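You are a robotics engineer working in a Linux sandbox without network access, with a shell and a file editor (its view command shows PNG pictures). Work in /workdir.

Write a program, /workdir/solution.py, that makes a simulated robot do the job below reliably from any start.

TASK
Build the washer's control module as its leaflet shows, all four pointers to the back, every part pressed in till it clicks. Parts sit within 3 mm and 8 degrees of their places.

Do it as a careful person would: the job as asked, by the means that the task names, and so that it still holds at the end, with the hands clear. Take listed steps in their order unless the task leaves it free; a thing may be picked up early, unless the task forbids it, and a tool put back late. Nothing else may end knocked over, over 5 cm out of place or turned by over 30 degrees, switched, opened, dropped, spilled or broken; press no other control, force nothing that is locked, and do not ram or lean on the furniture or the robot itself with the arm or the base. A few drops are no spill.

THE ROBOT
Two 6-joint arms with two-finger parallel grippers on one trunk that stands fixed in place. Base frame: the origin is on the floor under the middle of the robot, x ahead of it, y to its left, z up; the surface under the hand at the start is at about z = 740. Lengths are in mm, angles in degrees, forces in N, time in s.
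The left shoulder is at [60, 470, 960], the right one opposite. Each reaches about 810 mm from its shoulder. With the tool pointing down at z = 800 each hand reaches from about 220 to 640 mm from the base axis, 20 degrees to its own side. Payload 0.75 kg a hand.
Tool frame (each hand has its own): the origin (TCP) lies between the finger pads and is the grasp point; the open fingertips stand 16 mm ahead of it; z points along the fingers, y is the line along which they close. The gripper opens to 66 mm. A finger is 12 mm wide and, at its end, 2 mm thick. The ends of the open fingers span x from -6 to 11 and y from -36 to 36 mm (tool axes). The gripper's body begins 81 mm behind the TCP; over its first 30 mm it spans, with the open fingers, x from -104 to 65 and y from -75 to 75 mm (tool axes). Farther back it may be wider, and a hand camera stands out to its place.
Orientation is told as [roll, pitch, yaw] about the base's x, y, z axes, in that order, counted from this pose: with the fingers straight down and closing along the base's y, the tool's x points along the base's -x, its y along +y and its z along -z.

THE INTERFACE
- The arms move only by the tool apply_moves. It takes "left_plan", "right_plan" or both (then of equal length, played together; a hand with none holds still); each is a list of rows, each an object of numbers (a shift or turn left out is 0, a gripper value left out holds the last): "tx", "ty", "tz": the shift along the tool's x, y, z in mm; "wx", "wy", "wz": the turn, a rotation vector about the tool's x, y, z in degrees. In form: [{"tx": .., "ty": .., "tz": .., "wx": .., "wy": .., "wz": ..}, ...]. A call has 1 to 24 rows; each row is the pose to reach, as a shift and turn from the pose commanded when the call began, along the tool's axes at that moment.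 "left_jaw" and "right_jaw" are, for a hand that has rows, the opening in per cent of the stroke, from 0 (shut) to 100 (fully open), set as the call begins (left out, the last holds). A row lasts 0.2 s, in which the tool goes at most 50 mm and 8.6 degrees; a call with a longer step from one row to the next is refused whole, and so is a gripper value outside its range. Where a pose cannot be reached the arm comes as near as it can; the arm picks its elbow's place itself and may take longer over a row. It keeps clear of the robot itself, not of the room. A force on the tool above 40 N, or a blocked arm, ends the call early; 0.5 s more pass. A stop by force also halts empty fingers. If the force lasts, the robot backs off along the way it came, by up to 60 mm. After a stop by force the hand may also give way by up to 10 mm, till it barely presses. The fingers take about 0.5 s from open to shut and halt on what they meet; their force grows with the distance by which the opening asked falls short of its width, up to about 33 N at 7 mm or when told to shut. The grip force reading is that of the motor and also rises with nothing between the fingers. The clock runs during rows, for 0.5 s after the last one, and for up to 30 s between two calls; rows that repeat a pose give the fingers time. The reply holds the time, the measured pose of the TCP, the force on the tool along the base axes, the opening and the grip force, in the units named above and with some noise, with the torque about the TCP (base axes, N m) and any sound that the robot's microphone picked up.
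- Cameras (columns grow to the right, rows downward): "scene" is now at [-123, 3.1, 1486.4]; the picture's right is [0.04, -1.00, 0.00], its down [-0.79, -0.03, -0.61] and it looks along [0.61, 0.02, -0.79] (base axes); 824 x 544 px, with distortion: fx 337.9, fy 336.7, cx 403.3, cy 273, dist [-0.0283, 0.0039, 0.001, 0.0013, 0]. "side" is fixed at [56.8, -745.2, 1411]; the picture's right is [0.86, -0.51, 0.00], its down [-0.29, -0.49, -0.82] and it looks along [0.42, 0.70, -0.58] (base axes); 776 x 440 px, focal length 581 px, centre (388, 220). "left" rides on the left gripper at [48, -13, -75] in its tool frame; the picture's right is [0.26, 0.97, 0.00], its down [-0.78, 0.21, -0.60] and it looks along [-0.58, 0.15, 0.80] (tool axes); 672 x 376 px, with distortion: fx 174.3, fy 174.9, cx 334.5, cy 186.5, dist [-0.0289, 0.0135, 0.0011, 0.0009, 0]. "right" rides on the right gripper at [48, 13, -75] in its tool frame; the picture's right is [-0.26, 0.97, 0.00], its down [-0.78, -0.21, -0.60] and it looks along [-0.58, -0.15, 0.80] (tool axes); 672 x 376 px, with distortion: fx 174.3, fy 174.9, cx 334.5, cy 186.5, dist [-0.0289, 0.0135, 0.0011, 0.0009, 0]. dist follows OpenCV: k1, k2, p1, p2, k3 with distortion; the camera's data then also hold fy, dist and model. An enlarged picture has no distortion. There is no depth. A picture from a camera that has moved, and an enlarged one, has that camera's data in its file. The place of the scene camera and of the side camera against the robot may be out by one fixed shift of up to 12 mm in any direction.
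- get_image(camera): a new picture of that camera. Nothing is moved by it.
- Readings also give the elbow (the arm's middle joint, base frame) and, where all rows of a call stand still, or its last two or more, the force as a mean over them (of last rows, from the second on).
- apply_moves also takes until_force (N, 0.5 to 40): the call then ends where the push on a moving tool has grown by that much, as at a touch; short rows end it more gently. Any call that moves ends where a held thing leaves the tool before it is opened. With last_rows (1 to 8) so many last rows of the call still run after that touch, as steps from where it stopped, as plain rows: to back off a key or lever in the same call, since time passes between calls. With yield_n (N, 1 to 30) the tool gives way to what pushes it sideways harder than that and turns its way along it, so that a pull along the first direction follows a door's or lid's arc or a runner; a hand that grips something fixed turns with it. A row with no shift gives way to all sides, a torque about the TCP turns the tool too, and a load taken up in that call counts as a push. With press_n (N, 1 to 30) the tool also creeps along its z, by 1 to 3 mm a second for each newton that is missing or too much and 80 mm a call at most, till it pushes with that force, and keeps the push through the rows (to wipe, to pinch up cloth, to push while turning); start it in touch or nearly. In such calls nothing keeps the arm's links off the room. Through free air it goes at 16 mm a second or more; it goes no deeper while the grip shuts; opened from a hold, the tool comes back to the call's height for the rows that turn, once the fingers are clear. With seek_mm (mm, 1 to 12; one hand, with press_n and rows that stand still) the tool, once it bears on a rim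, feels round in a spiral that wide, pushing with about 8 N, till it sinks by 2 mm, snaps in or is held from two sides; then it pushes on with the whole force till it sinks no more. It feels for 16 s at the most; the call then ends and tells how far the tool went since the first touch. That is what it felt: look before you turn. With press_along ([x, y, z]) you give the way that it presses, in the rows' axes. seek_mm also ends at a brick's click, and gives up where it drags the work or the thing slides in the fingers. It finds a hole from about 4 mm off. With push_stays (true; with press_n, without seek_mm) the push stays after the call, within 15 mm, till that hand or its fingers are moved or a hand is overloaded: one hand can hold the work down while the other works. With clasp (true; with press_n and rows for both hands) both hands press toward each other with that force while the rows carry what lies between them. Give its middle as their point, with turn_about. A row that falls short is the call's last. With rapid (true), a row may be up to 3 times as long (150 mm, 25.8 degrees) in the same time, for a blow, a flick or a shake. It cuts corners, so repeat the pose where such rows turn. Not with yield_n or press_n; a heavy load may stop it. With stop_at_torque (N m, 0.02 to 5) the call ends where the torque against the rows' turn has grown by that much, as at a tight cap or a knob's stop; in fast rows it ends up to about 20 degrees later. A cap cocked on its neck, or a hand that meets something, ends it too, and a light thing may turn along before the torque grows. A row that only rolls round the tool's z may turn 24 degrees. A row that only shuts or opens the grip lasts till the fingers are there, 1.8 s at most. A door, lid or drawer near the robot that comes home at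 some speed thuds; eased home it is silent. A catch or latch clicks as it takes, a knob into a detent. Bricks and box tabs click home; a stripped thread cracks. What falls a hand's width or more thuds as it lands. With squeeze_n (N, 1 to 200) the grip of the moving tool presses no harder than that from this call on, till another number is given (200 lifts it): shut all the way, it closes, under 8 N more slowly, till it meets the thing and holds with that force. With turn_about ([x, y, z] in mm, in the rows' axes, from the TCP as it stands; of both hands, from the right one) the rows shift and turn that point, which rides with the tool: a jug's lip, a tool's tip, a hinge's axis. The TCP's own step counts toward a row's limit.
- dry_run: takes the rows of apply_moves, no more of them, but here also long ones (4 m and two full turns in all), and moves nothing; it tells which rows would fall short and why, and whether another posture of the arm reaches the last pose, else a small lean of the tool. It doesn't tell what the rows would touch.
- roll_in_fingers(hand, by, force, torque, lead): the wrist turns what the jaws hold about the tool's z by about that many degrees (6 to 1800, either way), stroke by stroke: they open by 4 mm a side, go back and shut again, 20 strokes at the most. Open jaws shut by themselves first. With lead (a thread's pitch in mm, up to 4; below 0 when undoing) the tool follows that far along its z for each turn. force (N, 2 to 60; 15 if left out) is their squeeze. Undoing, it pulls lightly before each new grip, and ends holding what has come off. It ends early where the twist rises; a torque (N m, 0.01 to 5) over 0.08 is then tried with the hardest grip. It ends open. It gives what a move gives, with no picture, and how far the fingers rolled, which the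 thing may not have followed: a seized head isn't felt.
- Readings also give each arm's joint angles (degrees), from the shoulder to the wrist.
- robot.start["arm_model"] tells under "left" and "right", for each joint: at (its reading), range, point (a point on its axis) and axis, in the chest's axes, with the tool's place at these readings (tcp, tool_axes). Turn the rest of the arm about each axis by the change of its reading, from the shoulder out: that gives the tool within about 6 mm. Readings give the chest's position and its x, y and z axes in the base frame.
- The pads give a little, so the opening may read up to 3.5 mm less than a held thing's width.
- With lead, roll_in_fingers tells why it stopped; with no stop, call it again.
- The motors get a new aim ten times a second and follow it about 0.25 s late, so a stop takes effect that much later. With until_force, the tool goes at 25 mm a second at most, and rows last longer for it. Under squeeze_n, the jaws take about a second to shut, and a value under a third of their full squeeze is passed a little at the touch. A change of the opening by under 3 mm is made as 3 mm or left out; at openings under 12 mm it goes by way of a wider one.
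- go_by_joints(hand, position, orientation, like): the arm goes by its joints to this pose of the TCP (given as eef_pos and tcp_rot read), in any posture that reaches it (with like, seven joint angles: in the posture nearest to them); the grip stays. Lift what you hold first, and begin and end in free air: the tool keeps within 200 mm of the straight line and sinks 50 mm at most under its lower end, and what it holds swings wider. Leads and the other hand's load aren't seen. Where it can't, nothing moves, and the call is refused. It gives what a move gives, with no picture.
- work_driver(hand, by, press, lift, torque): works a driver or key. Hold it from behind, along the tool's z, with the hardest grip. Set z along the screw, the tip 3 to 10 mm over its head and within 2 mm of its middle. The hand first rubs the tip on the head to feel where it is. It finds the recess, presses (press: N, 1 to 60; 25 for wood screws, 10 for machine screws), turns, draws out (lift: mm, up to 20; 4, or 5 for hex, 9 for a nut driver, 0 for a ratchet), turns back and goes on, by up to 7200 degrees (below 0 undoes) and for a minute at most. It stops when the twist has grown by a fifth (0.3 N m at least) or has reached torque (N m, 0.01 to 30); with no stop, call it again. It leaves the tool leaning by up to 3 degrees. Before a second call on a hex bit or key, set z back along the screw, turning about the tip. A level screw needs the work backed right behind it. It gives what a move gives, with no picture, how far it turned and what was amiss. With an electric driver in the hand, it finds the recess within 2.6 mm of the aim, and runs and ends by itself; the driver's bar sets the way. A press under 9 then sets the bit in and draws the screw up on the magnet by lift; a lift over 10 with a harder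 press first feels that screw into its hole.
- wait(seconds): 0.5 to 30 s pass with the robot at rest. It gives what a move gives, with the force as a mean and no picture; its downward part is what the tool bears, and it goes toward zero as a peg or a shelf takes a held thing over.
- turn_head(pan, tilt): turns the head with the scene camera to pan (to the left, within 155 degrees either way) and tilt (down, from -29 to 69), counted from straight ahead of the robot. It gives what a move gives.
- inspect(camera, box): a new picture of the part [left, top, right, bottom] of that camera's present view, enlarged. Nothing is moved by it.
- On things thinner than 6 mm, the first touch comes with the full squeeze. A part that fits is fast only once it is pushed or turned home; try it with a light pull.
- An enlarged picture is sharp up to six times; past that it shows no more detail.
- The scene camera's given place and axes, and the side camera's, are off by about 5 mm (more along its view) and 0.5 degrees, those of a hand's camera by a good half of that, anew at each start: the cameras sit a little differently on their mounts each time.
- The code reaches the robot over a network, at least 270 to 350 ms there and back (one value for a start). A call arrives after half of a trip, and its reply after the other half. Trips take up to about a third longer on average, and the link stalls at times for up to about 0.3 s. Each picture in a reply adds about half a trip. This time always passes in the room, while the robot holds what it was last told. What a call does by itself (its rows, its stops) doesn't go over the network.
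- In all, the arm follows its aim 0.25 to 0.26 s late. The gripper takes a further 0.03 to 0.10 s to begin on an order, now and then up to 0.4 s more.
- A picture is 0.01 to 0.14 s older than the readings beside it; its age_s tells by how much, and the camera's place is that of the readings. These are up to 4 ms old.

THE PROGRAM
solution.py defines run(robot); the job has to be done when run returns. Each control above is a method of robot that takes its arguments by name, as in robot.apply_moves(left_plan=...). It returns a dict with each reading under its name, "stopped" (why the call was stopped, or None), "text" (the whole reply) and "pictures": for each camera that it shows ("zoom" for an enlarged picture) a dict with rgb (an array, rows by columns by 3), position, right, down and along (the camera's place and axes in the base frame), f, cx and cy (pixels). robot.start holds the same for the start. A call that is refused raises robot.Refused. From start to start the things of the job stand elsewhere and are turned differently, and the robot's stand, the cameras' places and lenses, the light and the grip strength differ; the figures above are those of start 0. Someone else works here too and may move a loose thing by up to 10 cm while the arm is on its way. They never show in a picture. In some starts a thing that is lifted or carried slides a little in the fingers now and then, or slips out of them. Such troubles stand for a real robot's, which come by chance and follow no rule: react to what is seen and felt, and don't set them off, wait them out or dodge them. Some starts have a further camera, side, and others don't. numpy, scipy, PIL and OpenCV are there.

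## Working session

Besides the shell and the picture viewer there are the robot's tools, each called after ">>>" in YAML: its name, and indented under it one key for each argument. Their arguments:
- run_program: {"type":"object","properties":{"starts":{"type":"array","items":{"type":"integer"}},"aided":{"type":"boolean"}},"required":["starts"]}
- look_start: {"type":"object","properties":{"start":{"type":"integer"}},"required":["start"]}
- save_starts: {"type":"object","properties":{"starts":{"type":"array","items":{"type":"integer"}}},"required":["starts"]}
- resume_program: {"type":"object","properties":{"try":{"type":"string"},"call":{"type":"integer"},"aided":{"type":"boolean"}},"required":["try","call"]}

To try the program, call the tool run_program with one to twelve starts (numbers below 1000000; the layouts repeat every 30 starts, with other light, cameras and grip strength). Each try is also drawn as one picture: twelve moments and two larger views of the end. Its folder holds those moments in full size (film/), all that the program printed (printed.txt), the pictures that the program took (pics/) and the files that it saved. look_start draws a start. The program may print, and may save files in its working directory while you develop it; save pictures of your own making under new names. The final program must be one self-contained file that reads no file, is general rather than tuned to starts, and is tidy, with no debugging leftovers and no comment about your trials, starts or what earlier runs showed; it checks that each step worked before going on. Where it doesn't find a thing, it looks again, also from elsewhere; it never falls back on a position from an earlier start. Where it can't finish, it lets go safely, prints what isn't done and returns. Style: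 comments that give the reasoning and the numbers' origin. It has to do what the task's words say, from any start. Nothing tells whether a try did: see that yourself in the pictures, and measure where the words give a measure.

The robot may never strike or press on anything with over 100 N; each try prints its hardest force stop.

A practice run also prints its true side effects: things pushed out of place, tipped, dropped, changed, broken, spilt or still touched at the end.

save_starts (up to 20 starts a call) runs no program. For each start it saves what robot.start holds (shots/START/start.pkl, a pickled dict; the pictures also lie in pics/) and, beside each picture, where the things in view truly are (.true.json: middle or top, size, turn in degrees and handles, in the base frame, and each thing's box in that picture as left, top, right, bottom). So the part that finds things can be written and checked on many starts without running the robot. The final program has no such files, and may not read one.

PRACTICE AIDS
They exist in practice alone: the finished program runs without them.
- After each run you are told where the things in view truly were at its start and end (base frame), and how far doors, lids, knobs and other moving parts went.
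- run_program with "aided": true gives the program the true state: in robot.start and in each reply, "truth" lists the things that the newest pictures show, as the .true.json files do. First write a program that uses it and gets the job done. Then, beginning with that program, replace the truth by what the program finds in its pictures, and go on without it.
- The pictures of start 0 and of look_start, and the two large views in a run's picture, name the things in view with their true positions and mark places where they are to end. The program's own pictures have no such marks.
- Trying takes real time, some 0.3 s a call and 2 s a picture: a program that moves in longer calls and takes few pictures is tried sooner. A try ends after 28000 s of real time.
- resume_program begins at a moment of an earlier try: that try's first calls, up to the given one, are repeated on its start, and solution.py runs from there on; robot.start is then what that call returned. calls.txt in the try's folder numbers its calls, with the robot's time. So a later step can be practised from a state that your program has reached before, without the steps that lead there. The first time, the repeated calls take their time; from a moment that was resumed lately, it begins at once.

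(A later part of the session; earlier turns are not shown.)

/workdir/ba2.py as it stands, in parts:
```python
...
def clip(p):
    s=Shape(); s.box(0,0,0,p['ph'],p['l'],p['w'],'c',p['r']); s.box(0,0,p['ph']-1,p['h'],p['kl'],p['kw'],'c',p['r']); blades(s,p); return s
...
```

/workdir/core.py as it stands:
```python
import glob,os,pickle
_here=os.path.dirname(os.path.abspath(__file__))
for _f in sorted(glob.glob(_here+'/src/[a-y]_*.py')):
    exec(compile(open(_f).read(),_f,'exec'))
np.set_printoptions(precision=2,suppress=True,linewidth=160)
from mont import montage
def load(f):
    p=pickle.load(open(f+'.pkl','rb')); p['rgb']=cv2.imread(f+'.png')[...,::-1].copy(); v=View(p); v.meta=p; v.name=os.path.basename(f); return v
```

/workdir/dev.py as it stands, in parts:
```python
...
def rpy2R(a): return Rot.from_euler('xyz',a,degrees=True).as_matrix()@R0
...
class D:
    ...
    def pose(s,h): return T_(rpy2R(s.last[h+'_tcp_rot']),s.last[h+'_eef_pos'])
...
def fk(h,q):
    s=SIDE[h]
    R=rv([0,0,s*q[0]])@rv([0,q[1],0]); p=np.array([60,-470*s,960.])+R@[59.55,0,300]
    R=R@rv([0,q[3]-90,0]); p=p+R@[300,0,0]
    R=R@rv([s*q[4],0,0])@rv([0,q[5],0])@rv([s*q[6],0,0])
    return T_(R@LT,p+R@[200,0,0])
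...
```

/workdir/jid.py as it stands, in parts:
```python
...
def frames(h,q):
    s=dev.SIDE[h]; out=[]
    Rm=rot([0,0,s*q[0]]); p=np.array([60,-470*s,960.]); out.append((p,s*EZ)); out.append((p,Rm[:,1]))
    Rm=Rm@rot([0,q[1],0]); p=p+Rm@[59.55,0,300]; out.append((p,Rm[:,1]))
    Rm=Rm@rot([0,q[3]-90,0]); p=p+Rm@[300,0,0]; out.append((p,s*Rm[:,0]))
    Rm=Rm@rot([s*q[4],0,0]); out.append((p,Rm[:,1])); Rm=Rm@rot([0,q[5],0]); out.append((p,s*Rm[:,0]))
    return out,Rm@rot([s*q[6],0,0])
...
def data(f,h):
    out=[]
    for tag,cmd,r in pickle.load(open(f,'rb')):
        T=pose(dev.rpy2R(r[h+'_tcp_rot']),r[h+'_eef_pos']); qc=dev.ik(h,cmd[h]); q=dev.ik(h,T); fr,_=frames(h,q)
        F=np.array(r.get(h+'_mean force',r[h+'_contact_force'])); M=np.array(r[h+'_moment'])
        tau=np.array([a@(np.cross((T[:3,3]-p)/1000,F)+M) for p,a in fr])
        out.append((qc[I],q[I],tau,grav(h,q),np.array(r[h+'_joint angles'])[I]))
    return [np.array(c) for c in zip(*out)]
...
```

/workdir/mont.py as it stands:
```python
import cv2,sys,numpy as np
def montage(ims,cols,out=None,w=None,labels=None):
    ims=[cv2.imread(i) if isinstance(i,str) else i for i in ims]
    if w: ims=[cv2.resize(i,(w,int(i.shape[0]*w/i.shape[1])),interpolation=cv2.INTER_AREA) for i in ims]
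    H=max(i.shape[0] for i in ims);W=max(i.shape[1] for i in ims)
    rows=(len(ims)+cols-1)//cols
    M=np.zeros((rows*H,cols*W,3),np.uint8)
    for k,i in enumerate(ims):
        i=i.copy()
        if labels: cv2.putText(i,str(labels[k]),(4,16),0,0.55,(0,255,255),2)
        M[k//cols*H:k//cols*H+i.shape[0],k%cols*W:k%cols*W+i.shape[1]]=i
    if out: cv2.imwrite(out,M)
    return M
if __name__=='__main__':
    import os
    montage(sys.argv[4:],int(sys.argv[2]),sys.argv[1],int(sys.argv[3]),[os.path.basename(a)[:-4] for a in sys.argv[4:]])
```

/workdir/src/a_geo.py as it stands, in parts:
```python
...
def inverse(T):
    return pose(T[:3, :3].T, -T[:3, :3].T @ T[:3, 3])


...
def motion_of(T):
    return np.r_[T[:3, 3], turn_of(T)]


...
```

View /workdir/tmp/m.png

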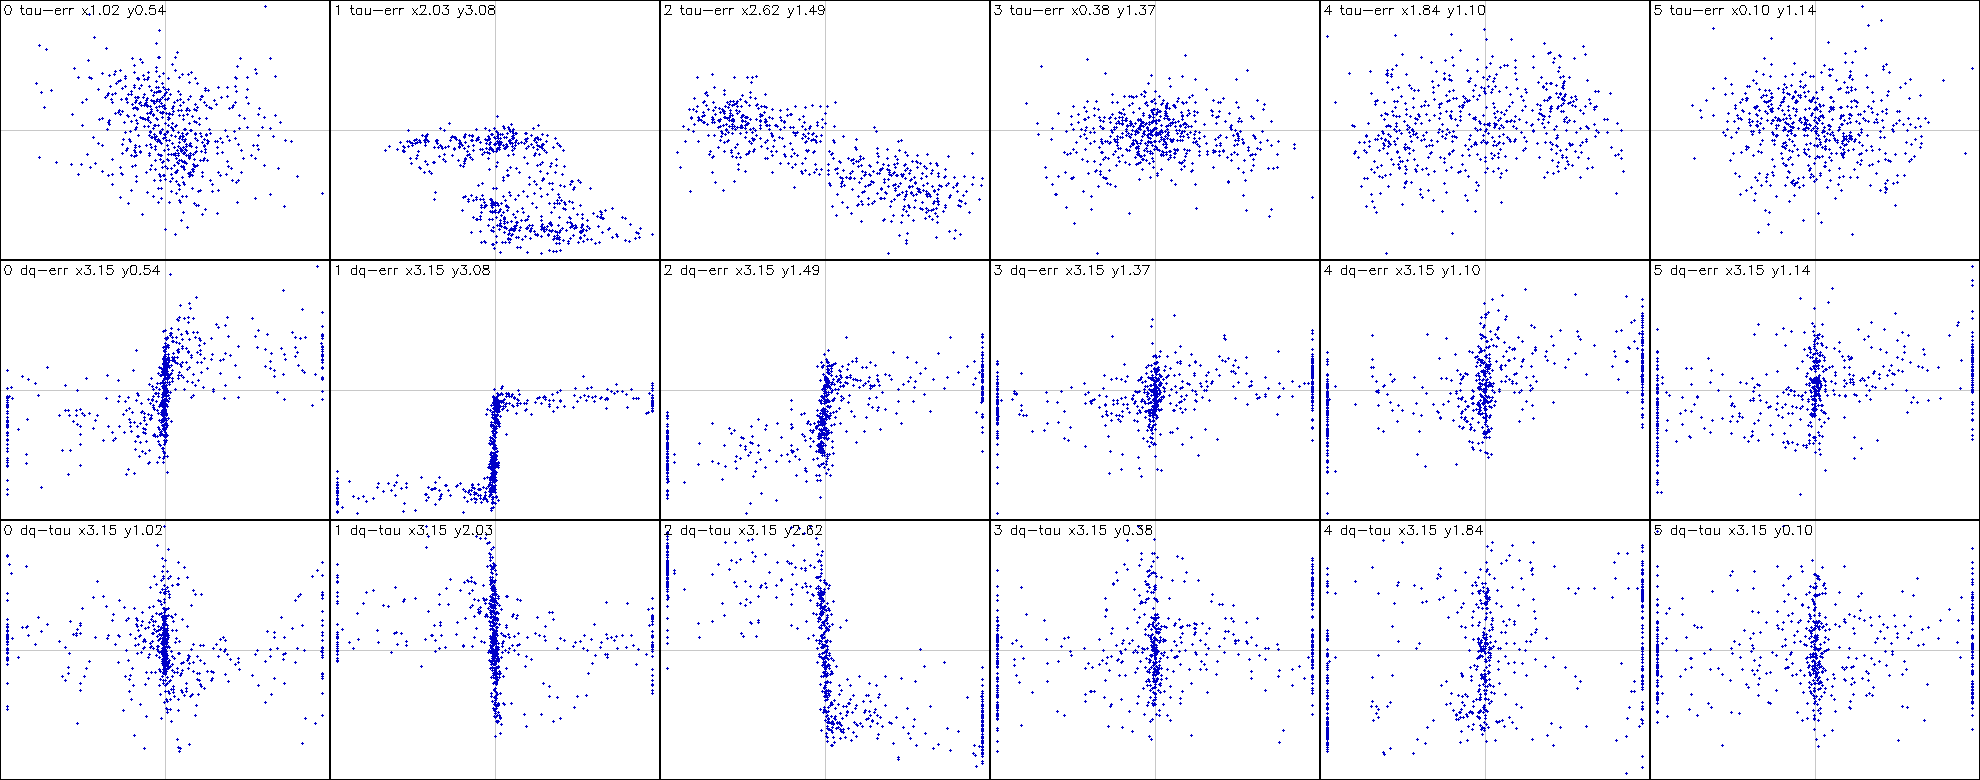

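```bash
cd /workdir; cat > jid2.py <<'EOF'
from jid import *
D={(s,h):data(f'runs/008_start{s}/log.pkl',h) for s in(0,2,3) for h in dev.SIDE}
E={k:v[0]-v[1] for k,v in D.items()}
for j in range(6): print(j,np.corrcoef([E[k][:,j] for k in E])[0], 'std',[round(E[k][:,j].std(),2) for k in E])
print(np.corrcoef(np.vstack(list(E.values())).T))
for k in[(0,'left'),(2,'left')]:
  qc,q,tau,g,qr=D[k]
  for i in list(range(0,14))+list(range(25,36)): print(i,qc[i]-qc[max(i-1,0)],E[k][i])
# cartesian noise in tool frame after removing shoulder/elbow
for j in(0,3,4,5):
    x=np.concatenate([D[k][0][:,j] for k in D if k[0]==0 and k[1]=='left']); y=E[(0,'left')][:,j]
    P=np.arange(.2,6,.002); s=[abs(np.mean(y*np.exp(2j*np.pi*x/p))) for p in P]; print(j,P[np.argmax(s)],max(s),y.std())
EOF
python jid2.py
```

```text
0 [ 1.   -0.09  0.54 -0.14  0.59 -0.11] std [np.float64(0.16), np.float64(0.11), np.float64(0.16), np.float64(0.17), np.float64(0.15), np.float64(0.17)]
1 [1.   0.35 0.97 0.34 0.99 0.34] std [np.float64(0.97), np.float64(0.92), np.float64(0.93), np.float64(0.92), np.float64(0.98), np.float64(0.86)]
2 [1.   0.21 0.72 0.12 0.79 0.38] std [np.float64(0.41), np.float64(0.33), np.float64(0.41), np.float64(0.46), np.float64(0.4), np.float64(0.41)]
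3 [ 1.    0.08  0.32  0.14  0.4  -0.02] std [np.float64(0.26), np.float64(0.23), np.float64(0.28), np.float64(0.27), np.float64(0.25), np.float64(0.26)]
4 [ 1.    0.08  0.44 -0.06  0.53  0.14] std [np.float64(0.26), np.float64(0.27), np.float64(0.31), np.float64(0.34), np.float64(0.28), np.float64(0.31)]
5 [ 1.    0.04  0.42  0.03  0.4  -0.1 ] std [np.float64(0.29), np.float64(0.25), np.float64(0.34), np.float64(0.28), np.float64(0.29), np.float64(0.32)]
[[ 1.    0.02  0.02 -0.28  0.1   0.4 ]
 [ 0.02  1.   -0.39  0.06  0.13 -0.1 ]
 [ 0.02 -0.39  1.   -0.22 -0.58  0.23]
 [-0.28  0.06 -0.22  1.    0.05 -0.66]
 [ 0.1   0.13 -0.58  0.05  1.   -0.09]
 [ 0.4  -0.1   0.23 -0.66 -0.09  1.  ]]
0 [0. 0. 0. 0. 0. 0.] [ 0.16 -0.28  0.02 -0.58 -0.2   0.16]
1 [0. 0. 0. 0. 0. 0.] [ 0.1  -0.38  0.1  -0.57 -0.33  0.1 ]
2 [0. 0. 0. 0. 0. 0.] [ 0.1  -0.36 -0.03 -0.43 -0.2   0.01]
3 [-3.01 -2.12  1.19  6.08 -3.49 -4.15] [-0.27 -2.51  0.17  0.25 -0.33 -0.58]
4 [ 2.66 -0.25  0.9  -4.15  4.52  3.9 ] [ 0.17 -2.49 -0.03  0.28  0.47 -0.43]
5 [ 0.5   0.1   0.36 -0.43  0.32  0.36] [ 0.24 -2.38  0.1  -0.44  0.4   0.04]
6 [ 0.11 -0.03 -0.21  1.06  0.35 -0.55] [ 0.11 -2.29 -0.31  0.67  0.51 -0.71]
7 [ 0.26 -0.03  0.06  0.02  0.13  0.25] [ 0.22 -2.29 -0.33  0.75  0.64 -0.56]
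8 [ -0.73  10.04 -16.62   6.66   8.43 -12.64] [-0.15 -0.27 -0.61 -0.4   0.07  0.25]
9 [  3.54  -4.14   9.13 -11.87  -6.2   14.09] [ 0.22 -2.67  0.22 -0.68 -0.13  0.69]
10 [ 0.31  0.44 -0.74  0.37  0.09 -0.65] [ 0.12 -2.14 -0.56 -0.02  0.05 -0.05]
11 [-0.39 -0.31  0.27  0.35 -0.62 -0.5 ] [-0.08 -2.4  -0.26 -0.14  0.08 -0.04]
12 [ 0.03  0.06 -0.15 -0.14  0.05  0.05] [-0.05 -2.36 -0.37 -0.15  0.11 -0.08]
13 [-3.91 -2.53  7.23 -2.63 -8.61  4.92] [-0.04 -2.56  0.03 -0.43  0.02  0.37]
25 [-10.32  -6.34  -6.41  62.33  26.2  118.93] [-0.18 -2.37 -0.55  0.14  0.15  0.28]
26 [0. 0. 0. 0. 0. 0.] [-0.13 -2.32 -0.54  0.05  0.16  0.38]
27 [0. 0. 0. 0. 0. 0.] [-0.14 -2.27 -0.51  0.12  0.16  0.32]
28 [-0.62 -2.18  4.26  1.78 -4.35 -4.45] [-0.28 -2.22 -0.02  0.57 -0.06 -0.83]
29 [ 3.7   6.39 -7.56 -5.23  5.52  8.25] [ 0.18  0.11 -1.24  0.04  0.7  -0.11]
30 [ 0.05  0.88 -1.29 -0.14  0.85 -1.02] [ 0.21 -0.11 -0.82 -0.1   0.22  0.02]
31 [-0.1   0.3  -0.13  0.17 -0.49  0.42] [ 0.08 -0.26 -0.57  0.1   0.29  0.06]
32 [ 0.02  0.07  0.15  0.08 -0.15 -0.04] [ 0.11 -0.25 -0.33  0.1   0.05  0.08]
33 [-2.68 -2.92 -0.34  4.71  7.47 -3.19] [ 0.04 -2.64 -0.56 -0.05  0.2   0.02]
34 [ 0.8  -2.57  4.94 -1.24 -6.79  1.72] [ 0.17 -2.52  0.23  0.07 -0.18 -0.01]
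35 [-0.32 -1.28  2.76  1.46 -1.73  0.19] [-0.13 -2.47  0.13  0.04 -0.11  0.07]
0 [0. 0. 0. 0. 0. 0.] [ 0.03 -0.24 -0.23  0.19  0.01 -0.44]
1 [0. 0. 0. 0. 0. 0.] [ 0.01 -0.32 -0.15  0.01 -0.1  -0.31]
2 [0. 0. 0. 0. 0. 0.] [ 0.02 -0.3  -0.26  0.13  0.02 -0.37]
3 [-3.01 -2.12  1.19  6.08 -3.49 -4.15] [-0.03 -2.41 -0.23  0.59  0.09 -0.81]
4 [ 2.66 -0.25  0.9  -4.15  4.52  3.9 ] [ 0.14 -2.23 -0.16 -0.07  0.15 -0.26]
5 [ 0.5   0.1   0.36 -0.43  0.32  0.36] [ 0.14 -2.15 -0.04 -0.39  0.24  0.04]
6 [ 0.11 -0.03 -0.21  1.06  0.35 -0.55] [ 0.18 -2.1  -0.32 -0.52  0.2   0.57]
7 [ 0.26 -0.03  0.06  0.02  0.13  0.25] [ 0.22 -2.08 -0.23 -0.46  0.24  0.26]
8 [ -0.73  10.04 -16.62   6.66   8.43 -12.64] [-0.12 -0.5  -0.54  0.14  0.08 -0.31]
9 [  3.54  -4.14   9.13 -11.87  -6.2   14.09] [ 0.52 -2.89  0.6  -0.82  0.06  0.96]
10 [ 0.31  0.44 -0.74  0.37  0.09 -0.65] [ 0.34 -2.36 -0.14 -0.4   0.04  0.25]
11 [-0.39 -0.31  0.27  0.35 -0.62 -0.5 ] [-0.04 -2.68  0.27 -0.58 -0.31  0.48]
12 [ 0.03  0.06 -0.15 -0.14  0.05  0.05] [ 0.09 -2.52  0.03 -0.85 -0.13  0.8 ]
13 [-3.91 -2.53  7.23 -2.63 -8.61  4.92] [-0.32 -2.53  0.03  0.   -0.44 -0.35]
25 [-10.32  -6.34  -6.41  62.33  26.2  118.93] [-0.12 -2.24 -0.64  0.12  0.26  0.35]
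26 [0. 0. 0. 0. 0. 0.] [-0.11 -2.19 -0.61  0.1   0.32  0.36]
27 [0. 0. 0. 0. 0. 0.] [-0.09 -2.19 -0.51  0.1   0.21  0.38]
28 [-0.62 -2.18  4.26  1.78 -4.35 -4.45] [-0.2  -2.39  0.21  0.53 -0.33 -0.73]
29 [ 3.7   6.39 -7.56 -5.23  5.52  8.25] [ 0.05 -0.19 -0.63 -0.36  0.02  0.2 ]
30 [ 0.05  0.88 -1.29 -0.14  0.85 -1.02] [-0.01 -0.33 -0.54 -0.12 -0.   -0.48]
31 [-0.1   0.3  -0.13  0.17 -0.49  0.42] [-0.1  -0.38 -0.27  0.04 -0.54 -0.05]
32 [ 0.02  0.07  0.15  0.08 -0.15 -0.04] [-0.08 -0.34 -0.1   0.1  -0.23 -0.  ]
33 [-2.68 -2.92 -0.34  4.71  7.47 -3.19] [-0.41 -2.38 -0.43  0.16  0.26 -0.36]
34 [ 0.8  -2.57  4.94 -1.24 -6.79  1.72] [ 0.05 -2.18 -0.13 -0.25 -0.18  0.14]
35 [-0.32 -1.28  2.76  1.46 -1.73  0.19] [-0.17 -2.06 -0.26  0.19  0.03 -0.04]
0 4.310000000000004 0.053727984688460705 0.16116434695141257
3 0.7140000000000004 0.08983326480975685 0.2608943598312197
4 3.0800000000000027 0.07841576568074125 0.26398002246012153
5 1.5600000000000012 0.08847302807912466 0.2875466048558406
```

```bash
cd /workdir; cat > jid3.py <<'EOF'
from jid import *
rows=[]
for s in(0,2,3):
  for h in dev.SIDE:
    qc,q,tau,g,qr=data(f'runs/008_start{s}/log.pkl',h)
    for i in range(1,len(q)):
        q7=np.insert(q[i],2,0); fr,_=frames(h,q7); p=dev.fk(h,q7)[:3,3]
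        J=np.array([np.r_[np.cross(a,p-c)*np.pi/180,a] for c,a in fr]).T
        rows.append((qc[i],q[i],q[i-1],g[i],J,qc[i-1]))
qc,q,q0,g,J,qc0=(np.array(c) for c in zip(*rows))
from scipy.optimize import least_squares
def pred(x):
    c=x[:6]+x[6:12]*g; w=np.abs(x[12:18]+x[18:24]*np.abs(g)); u=qc-c-q0
    return q0+u-np.clip(u,-w,w)*x[24:30]
x0=np.r_[np.zeros(12),.15,1.2,.4,.1,.2,.2,np.zeros(6),np.ones(6)]; x0[1]=-1.3
def res(x):
    e=np.einsum('nij,nj->ni',J,q-pred(x)); return np.r_[(e/[.7,.7,.7,.3,.3,.3]).ravel(),(x-x0)/np.r_[[1]*24,[.1]*6]]
x=least_squares(res,x0,loss='soft_l1').x; print(x.reshape(5,6)); print('g range',g.min(0),g.max(0))
e=np.einsum('nij,nj->ni',J,q-pred(x)); step=np.abs(qc-qc0).max(1)
for lo,hi in((-1,1e-6),(1e-6,.7),(.7,2),(2,6),(6,30),(30,500)):
    m=(step>lo)&(step<=hi); print(lo,hi,m.sum(),e[m].std(0),np.percentile(np.linalg.norm(e[m,:3],axis=1),[50,90]),(q-pred(x))[m].std(0))
EOF
python jid3.py
```

```text
[[ 0.01  0.1  -0.04 -0.02  0.03  0.  ]
 [-0.   -0.2  -0.09 -0.43 -0.18 -0.23]
 [ 0.16  0.37  0.56  0.12  0.21  0.19]
 [-0.    0.11 -0.01  0.06  0.05  0.07]
 [ 0.91  0.96  0.75  0.96  0.89  0.96]]
g range [ 0.    6.07  1.72 -0.17 -0.74 -0.05] [0.   8.62 3.67 0.34 0.36 0.01]
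-1 1e-06 48 [0.18 0.19 0.16 0.09 0.07 0.13] [0.3  0.44] [0.03 0.03 0.05 0.1  0.08 0.15]
1e-06 0.7 156 [0.47 0.5  0.58 0.11 0.14 0.11] [0.65 1.39] [0.06 0.06 0.13 0.2  0.18 0.18]
0.7 2 87 [0.58 0.69 0.66 0.15 0.17 0.14] [0.83 1.95] [0.08 0.07 0.15 0.26 0.2  0.26]
2 6 123 [0.68 0.75 0.86 0.14 0.15 0.14] [1.05 2.11] [0.1  0.12 0.22 0.16 0.23 0.22]
6 30 162 [0.8  0.78 1.05 0.13 0.14 0.13] [1.24 2.36] [0.11 0.14 0.22 0.23 0.22 0.28]
30 500 18 [0.68 0.52 1.08 0.16 0.16 0.12] [1.38 2.17] [0.06 0.14 0.15 0.1  0.14 0.18]
```

```bash
cd /workdir
python - <<'EOF'
from core import *
import dev
for n in ['rel0','rel1','m1','s_m','s_k']:
    p=pickle.load(open('runs/005_start0/'+n+'.pkl','rb')); r=p['read']; v=load('runs/005_start0/'+n)
    print(n,{k:p[k] for k in p if k not in('read',)})
    if p['cam']!='scene':
        h=p['cam']; print(motion_of(inverse(pose(dev.rpy2R(r[h+'_tcp_rot']),r[h+'_eef_pos']))@v.T), [k for k in r if 'left' not in k and 'right' not in k])
EOF
cat grip.py | head -60; python mont.py tmp/m.png 3 660 runs/003_start0/pics/00{3,4,5,6,7,8}_zoom.png
```

```text
rel0 {'position': array([454.2, 265.4, 891.5]), 'right': array([-0.25,  0.97, -0.04]), 'down': array([0.68, 0.2 , 0.7 ]), 'along': array([ 0.69,  0.15, -0.71]), 'f': 1022.8, 'cx': 399.3, 'cy': 662.0, 'age_s': 0.044, 'cam': 'left'}
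[ 48.21 -11.14 -75.8  -30.96 -24.01  72.48] ['stopped', 'clock', 'chest position', 'chest axes', 'head pan, tilt']
rel1 {'position': array([467.7, 360. , 871.8]), 'right': array([ 0.84,  0.52, -0.15]), 'down': array([ 0.29, -0.2 ,  0.94]), 'along': array([ 0.46, -0.83, -0.32]), 'f': 1018.3, 'cx': 363.6, 'cy': 778.7, 'age_s': 0.047, 'cam': 'left'}
[ 48.32 -12.77 -76.22 -31.14 -24.11  72.33] ['stopped', 'clock', 'chest position', 'chest axes', 'head pan, tilt']
m1 {'position': array([420.2, 200.6, 900.8]), 'right': array([-0.22,  0.97, -0.13]), 'down': array([0.31, 0.2 , 0.93]), 'along': array([ 0.92,  0.16, -0.35]), 'f': 513.8, 'cx': 374.2, 'cy': 439.7, 'age_s': 0.032, 'cam': 'left'}
[ 47.76 -11.94 -75.76 -30.95 -23.93  72.49] ['stopped', 'clock', 'chest position', 'chest axes', 'head pan, tilt']
s_m {'position': array([-123. ,    3.1, 1486.4]), 'right': array([ 0.04, -1.  ,  0.  ]), 'down': array([-0.79, -0.03, -0.61]), 'along': array([ 0.61,  0.02, -0.79]), 'f': 2016.6, 'cx': 768.8, 'cy': 489.1, 'age_s': 0.045, 'cam': 'scene'}
s_k {'position': array([-123. ,    3.1, 1486.4]), 'right': array([ 0.04, -1.  ,  0.  ]), 'down': array([-0.79, -0.03, -0.61]), 'along': array([ 0.61,  0.02, -0.79]), 'f': 2016.6, 'cx': -180.4, 'cy': 465.1, 'age_s': 0.04, 'cam': 'scene'}
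import io,contextlib
with contextlib.redirect_stdout(io.StringIO()):
    from cal import *
X={}
for h in obs:
    sig=np.r_[[3]*6,[3]*6,3,3,3,.4,.4,.4,[1e-3]*6]
    def res(x):
        true['h']=shift(520+x[24],-30+x[25],751+x[26])@spin(x[27])
        return np.r_[np.ravel([motion_of(inverse(true[k])@model(h,x,q)@C@O)/[.5,.5,.5,.1,.1,.1] for k,n,q,C,O,Tt in obs[h]]),x[:24]/sig,x[24:]/[5,5,1,1]]
    X[h]=least_squares(res,np.zeros(28)).x
def truetool(h,r):
    return model(h,X[h],np.array(r[h+'_joint angles']))@inverse(nudge(X[h][12:18]))
def fix(v):
    h=v.meta['cam']; r=v.meta['read']; Tt=pose(dev.rpy2R(r[h+'_tcp_rot']),r[h+'_eef_pos'])
    v.T=model(h,X[h],np.array(r[h+'_joint angles']))@inverse(Tt)@v.T; v.tool=truetool('left',r); return v
def ortho(v,T,a,b,ra,rb,s,step):
    A,B=np.meshgrid(np.arange(ra[0],ra[1],1/s),np.arange(rb[0],rb[1],1/s))
    uv=v.project(apply(T,A[...,None]*a+B[...,None]*b)).astype(np.float32)
    im=cv2.remap(((v.rgb[...,::-1]/255)**0.6*255).astype(np.uint8),uv[...,0],uv[...,1],cv2.INTER_CUBIC)
    for k in range(-300,300,step):
        x=int((k-ra[0])*s); y=int((k-rb[0])*s); o=im.copy()
        cv2.line(o,(x,0),(x,2000),(0,255,255),1); cv2.line(o,(0,y),(2000,y),(0,255,255),1); im=cv2.addWeighted(im,.7,o,.3,0)
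        cv2.putText(im,str(k),(x-8,12),0,0.35,(0,255,255),1); cv2.putText(im,str(k),(2,y+4),0,0.35,(0,255,255),1)
    return im
if __name__=='__main__':
    R='runs/006_start0/'; V=[fix(load(R+f'g{i}')) for i in range(6)]
    for v in V: print(apply(inverse(v.tool),v.T[:3,3]),v.meta['read']['left_opening'])
    montage([ortho(V[0],V[0].tool@shift(0,-10,0),EX,EZ,(-35,35),(-45,25),8,10),ortho(V[2],V[2].tool@shift(3,0,0),EY,EZ,(-35,35),(-45,25),8,10),ortho(V[1],V[1].tool,EX,EZ,(-130,110),(-250,30),2.3,20),ortho(V[3],V[3].tool,EY,EZ,(-120,120),(-250,30),2.3,20)],2,'tmp/m.png')
```

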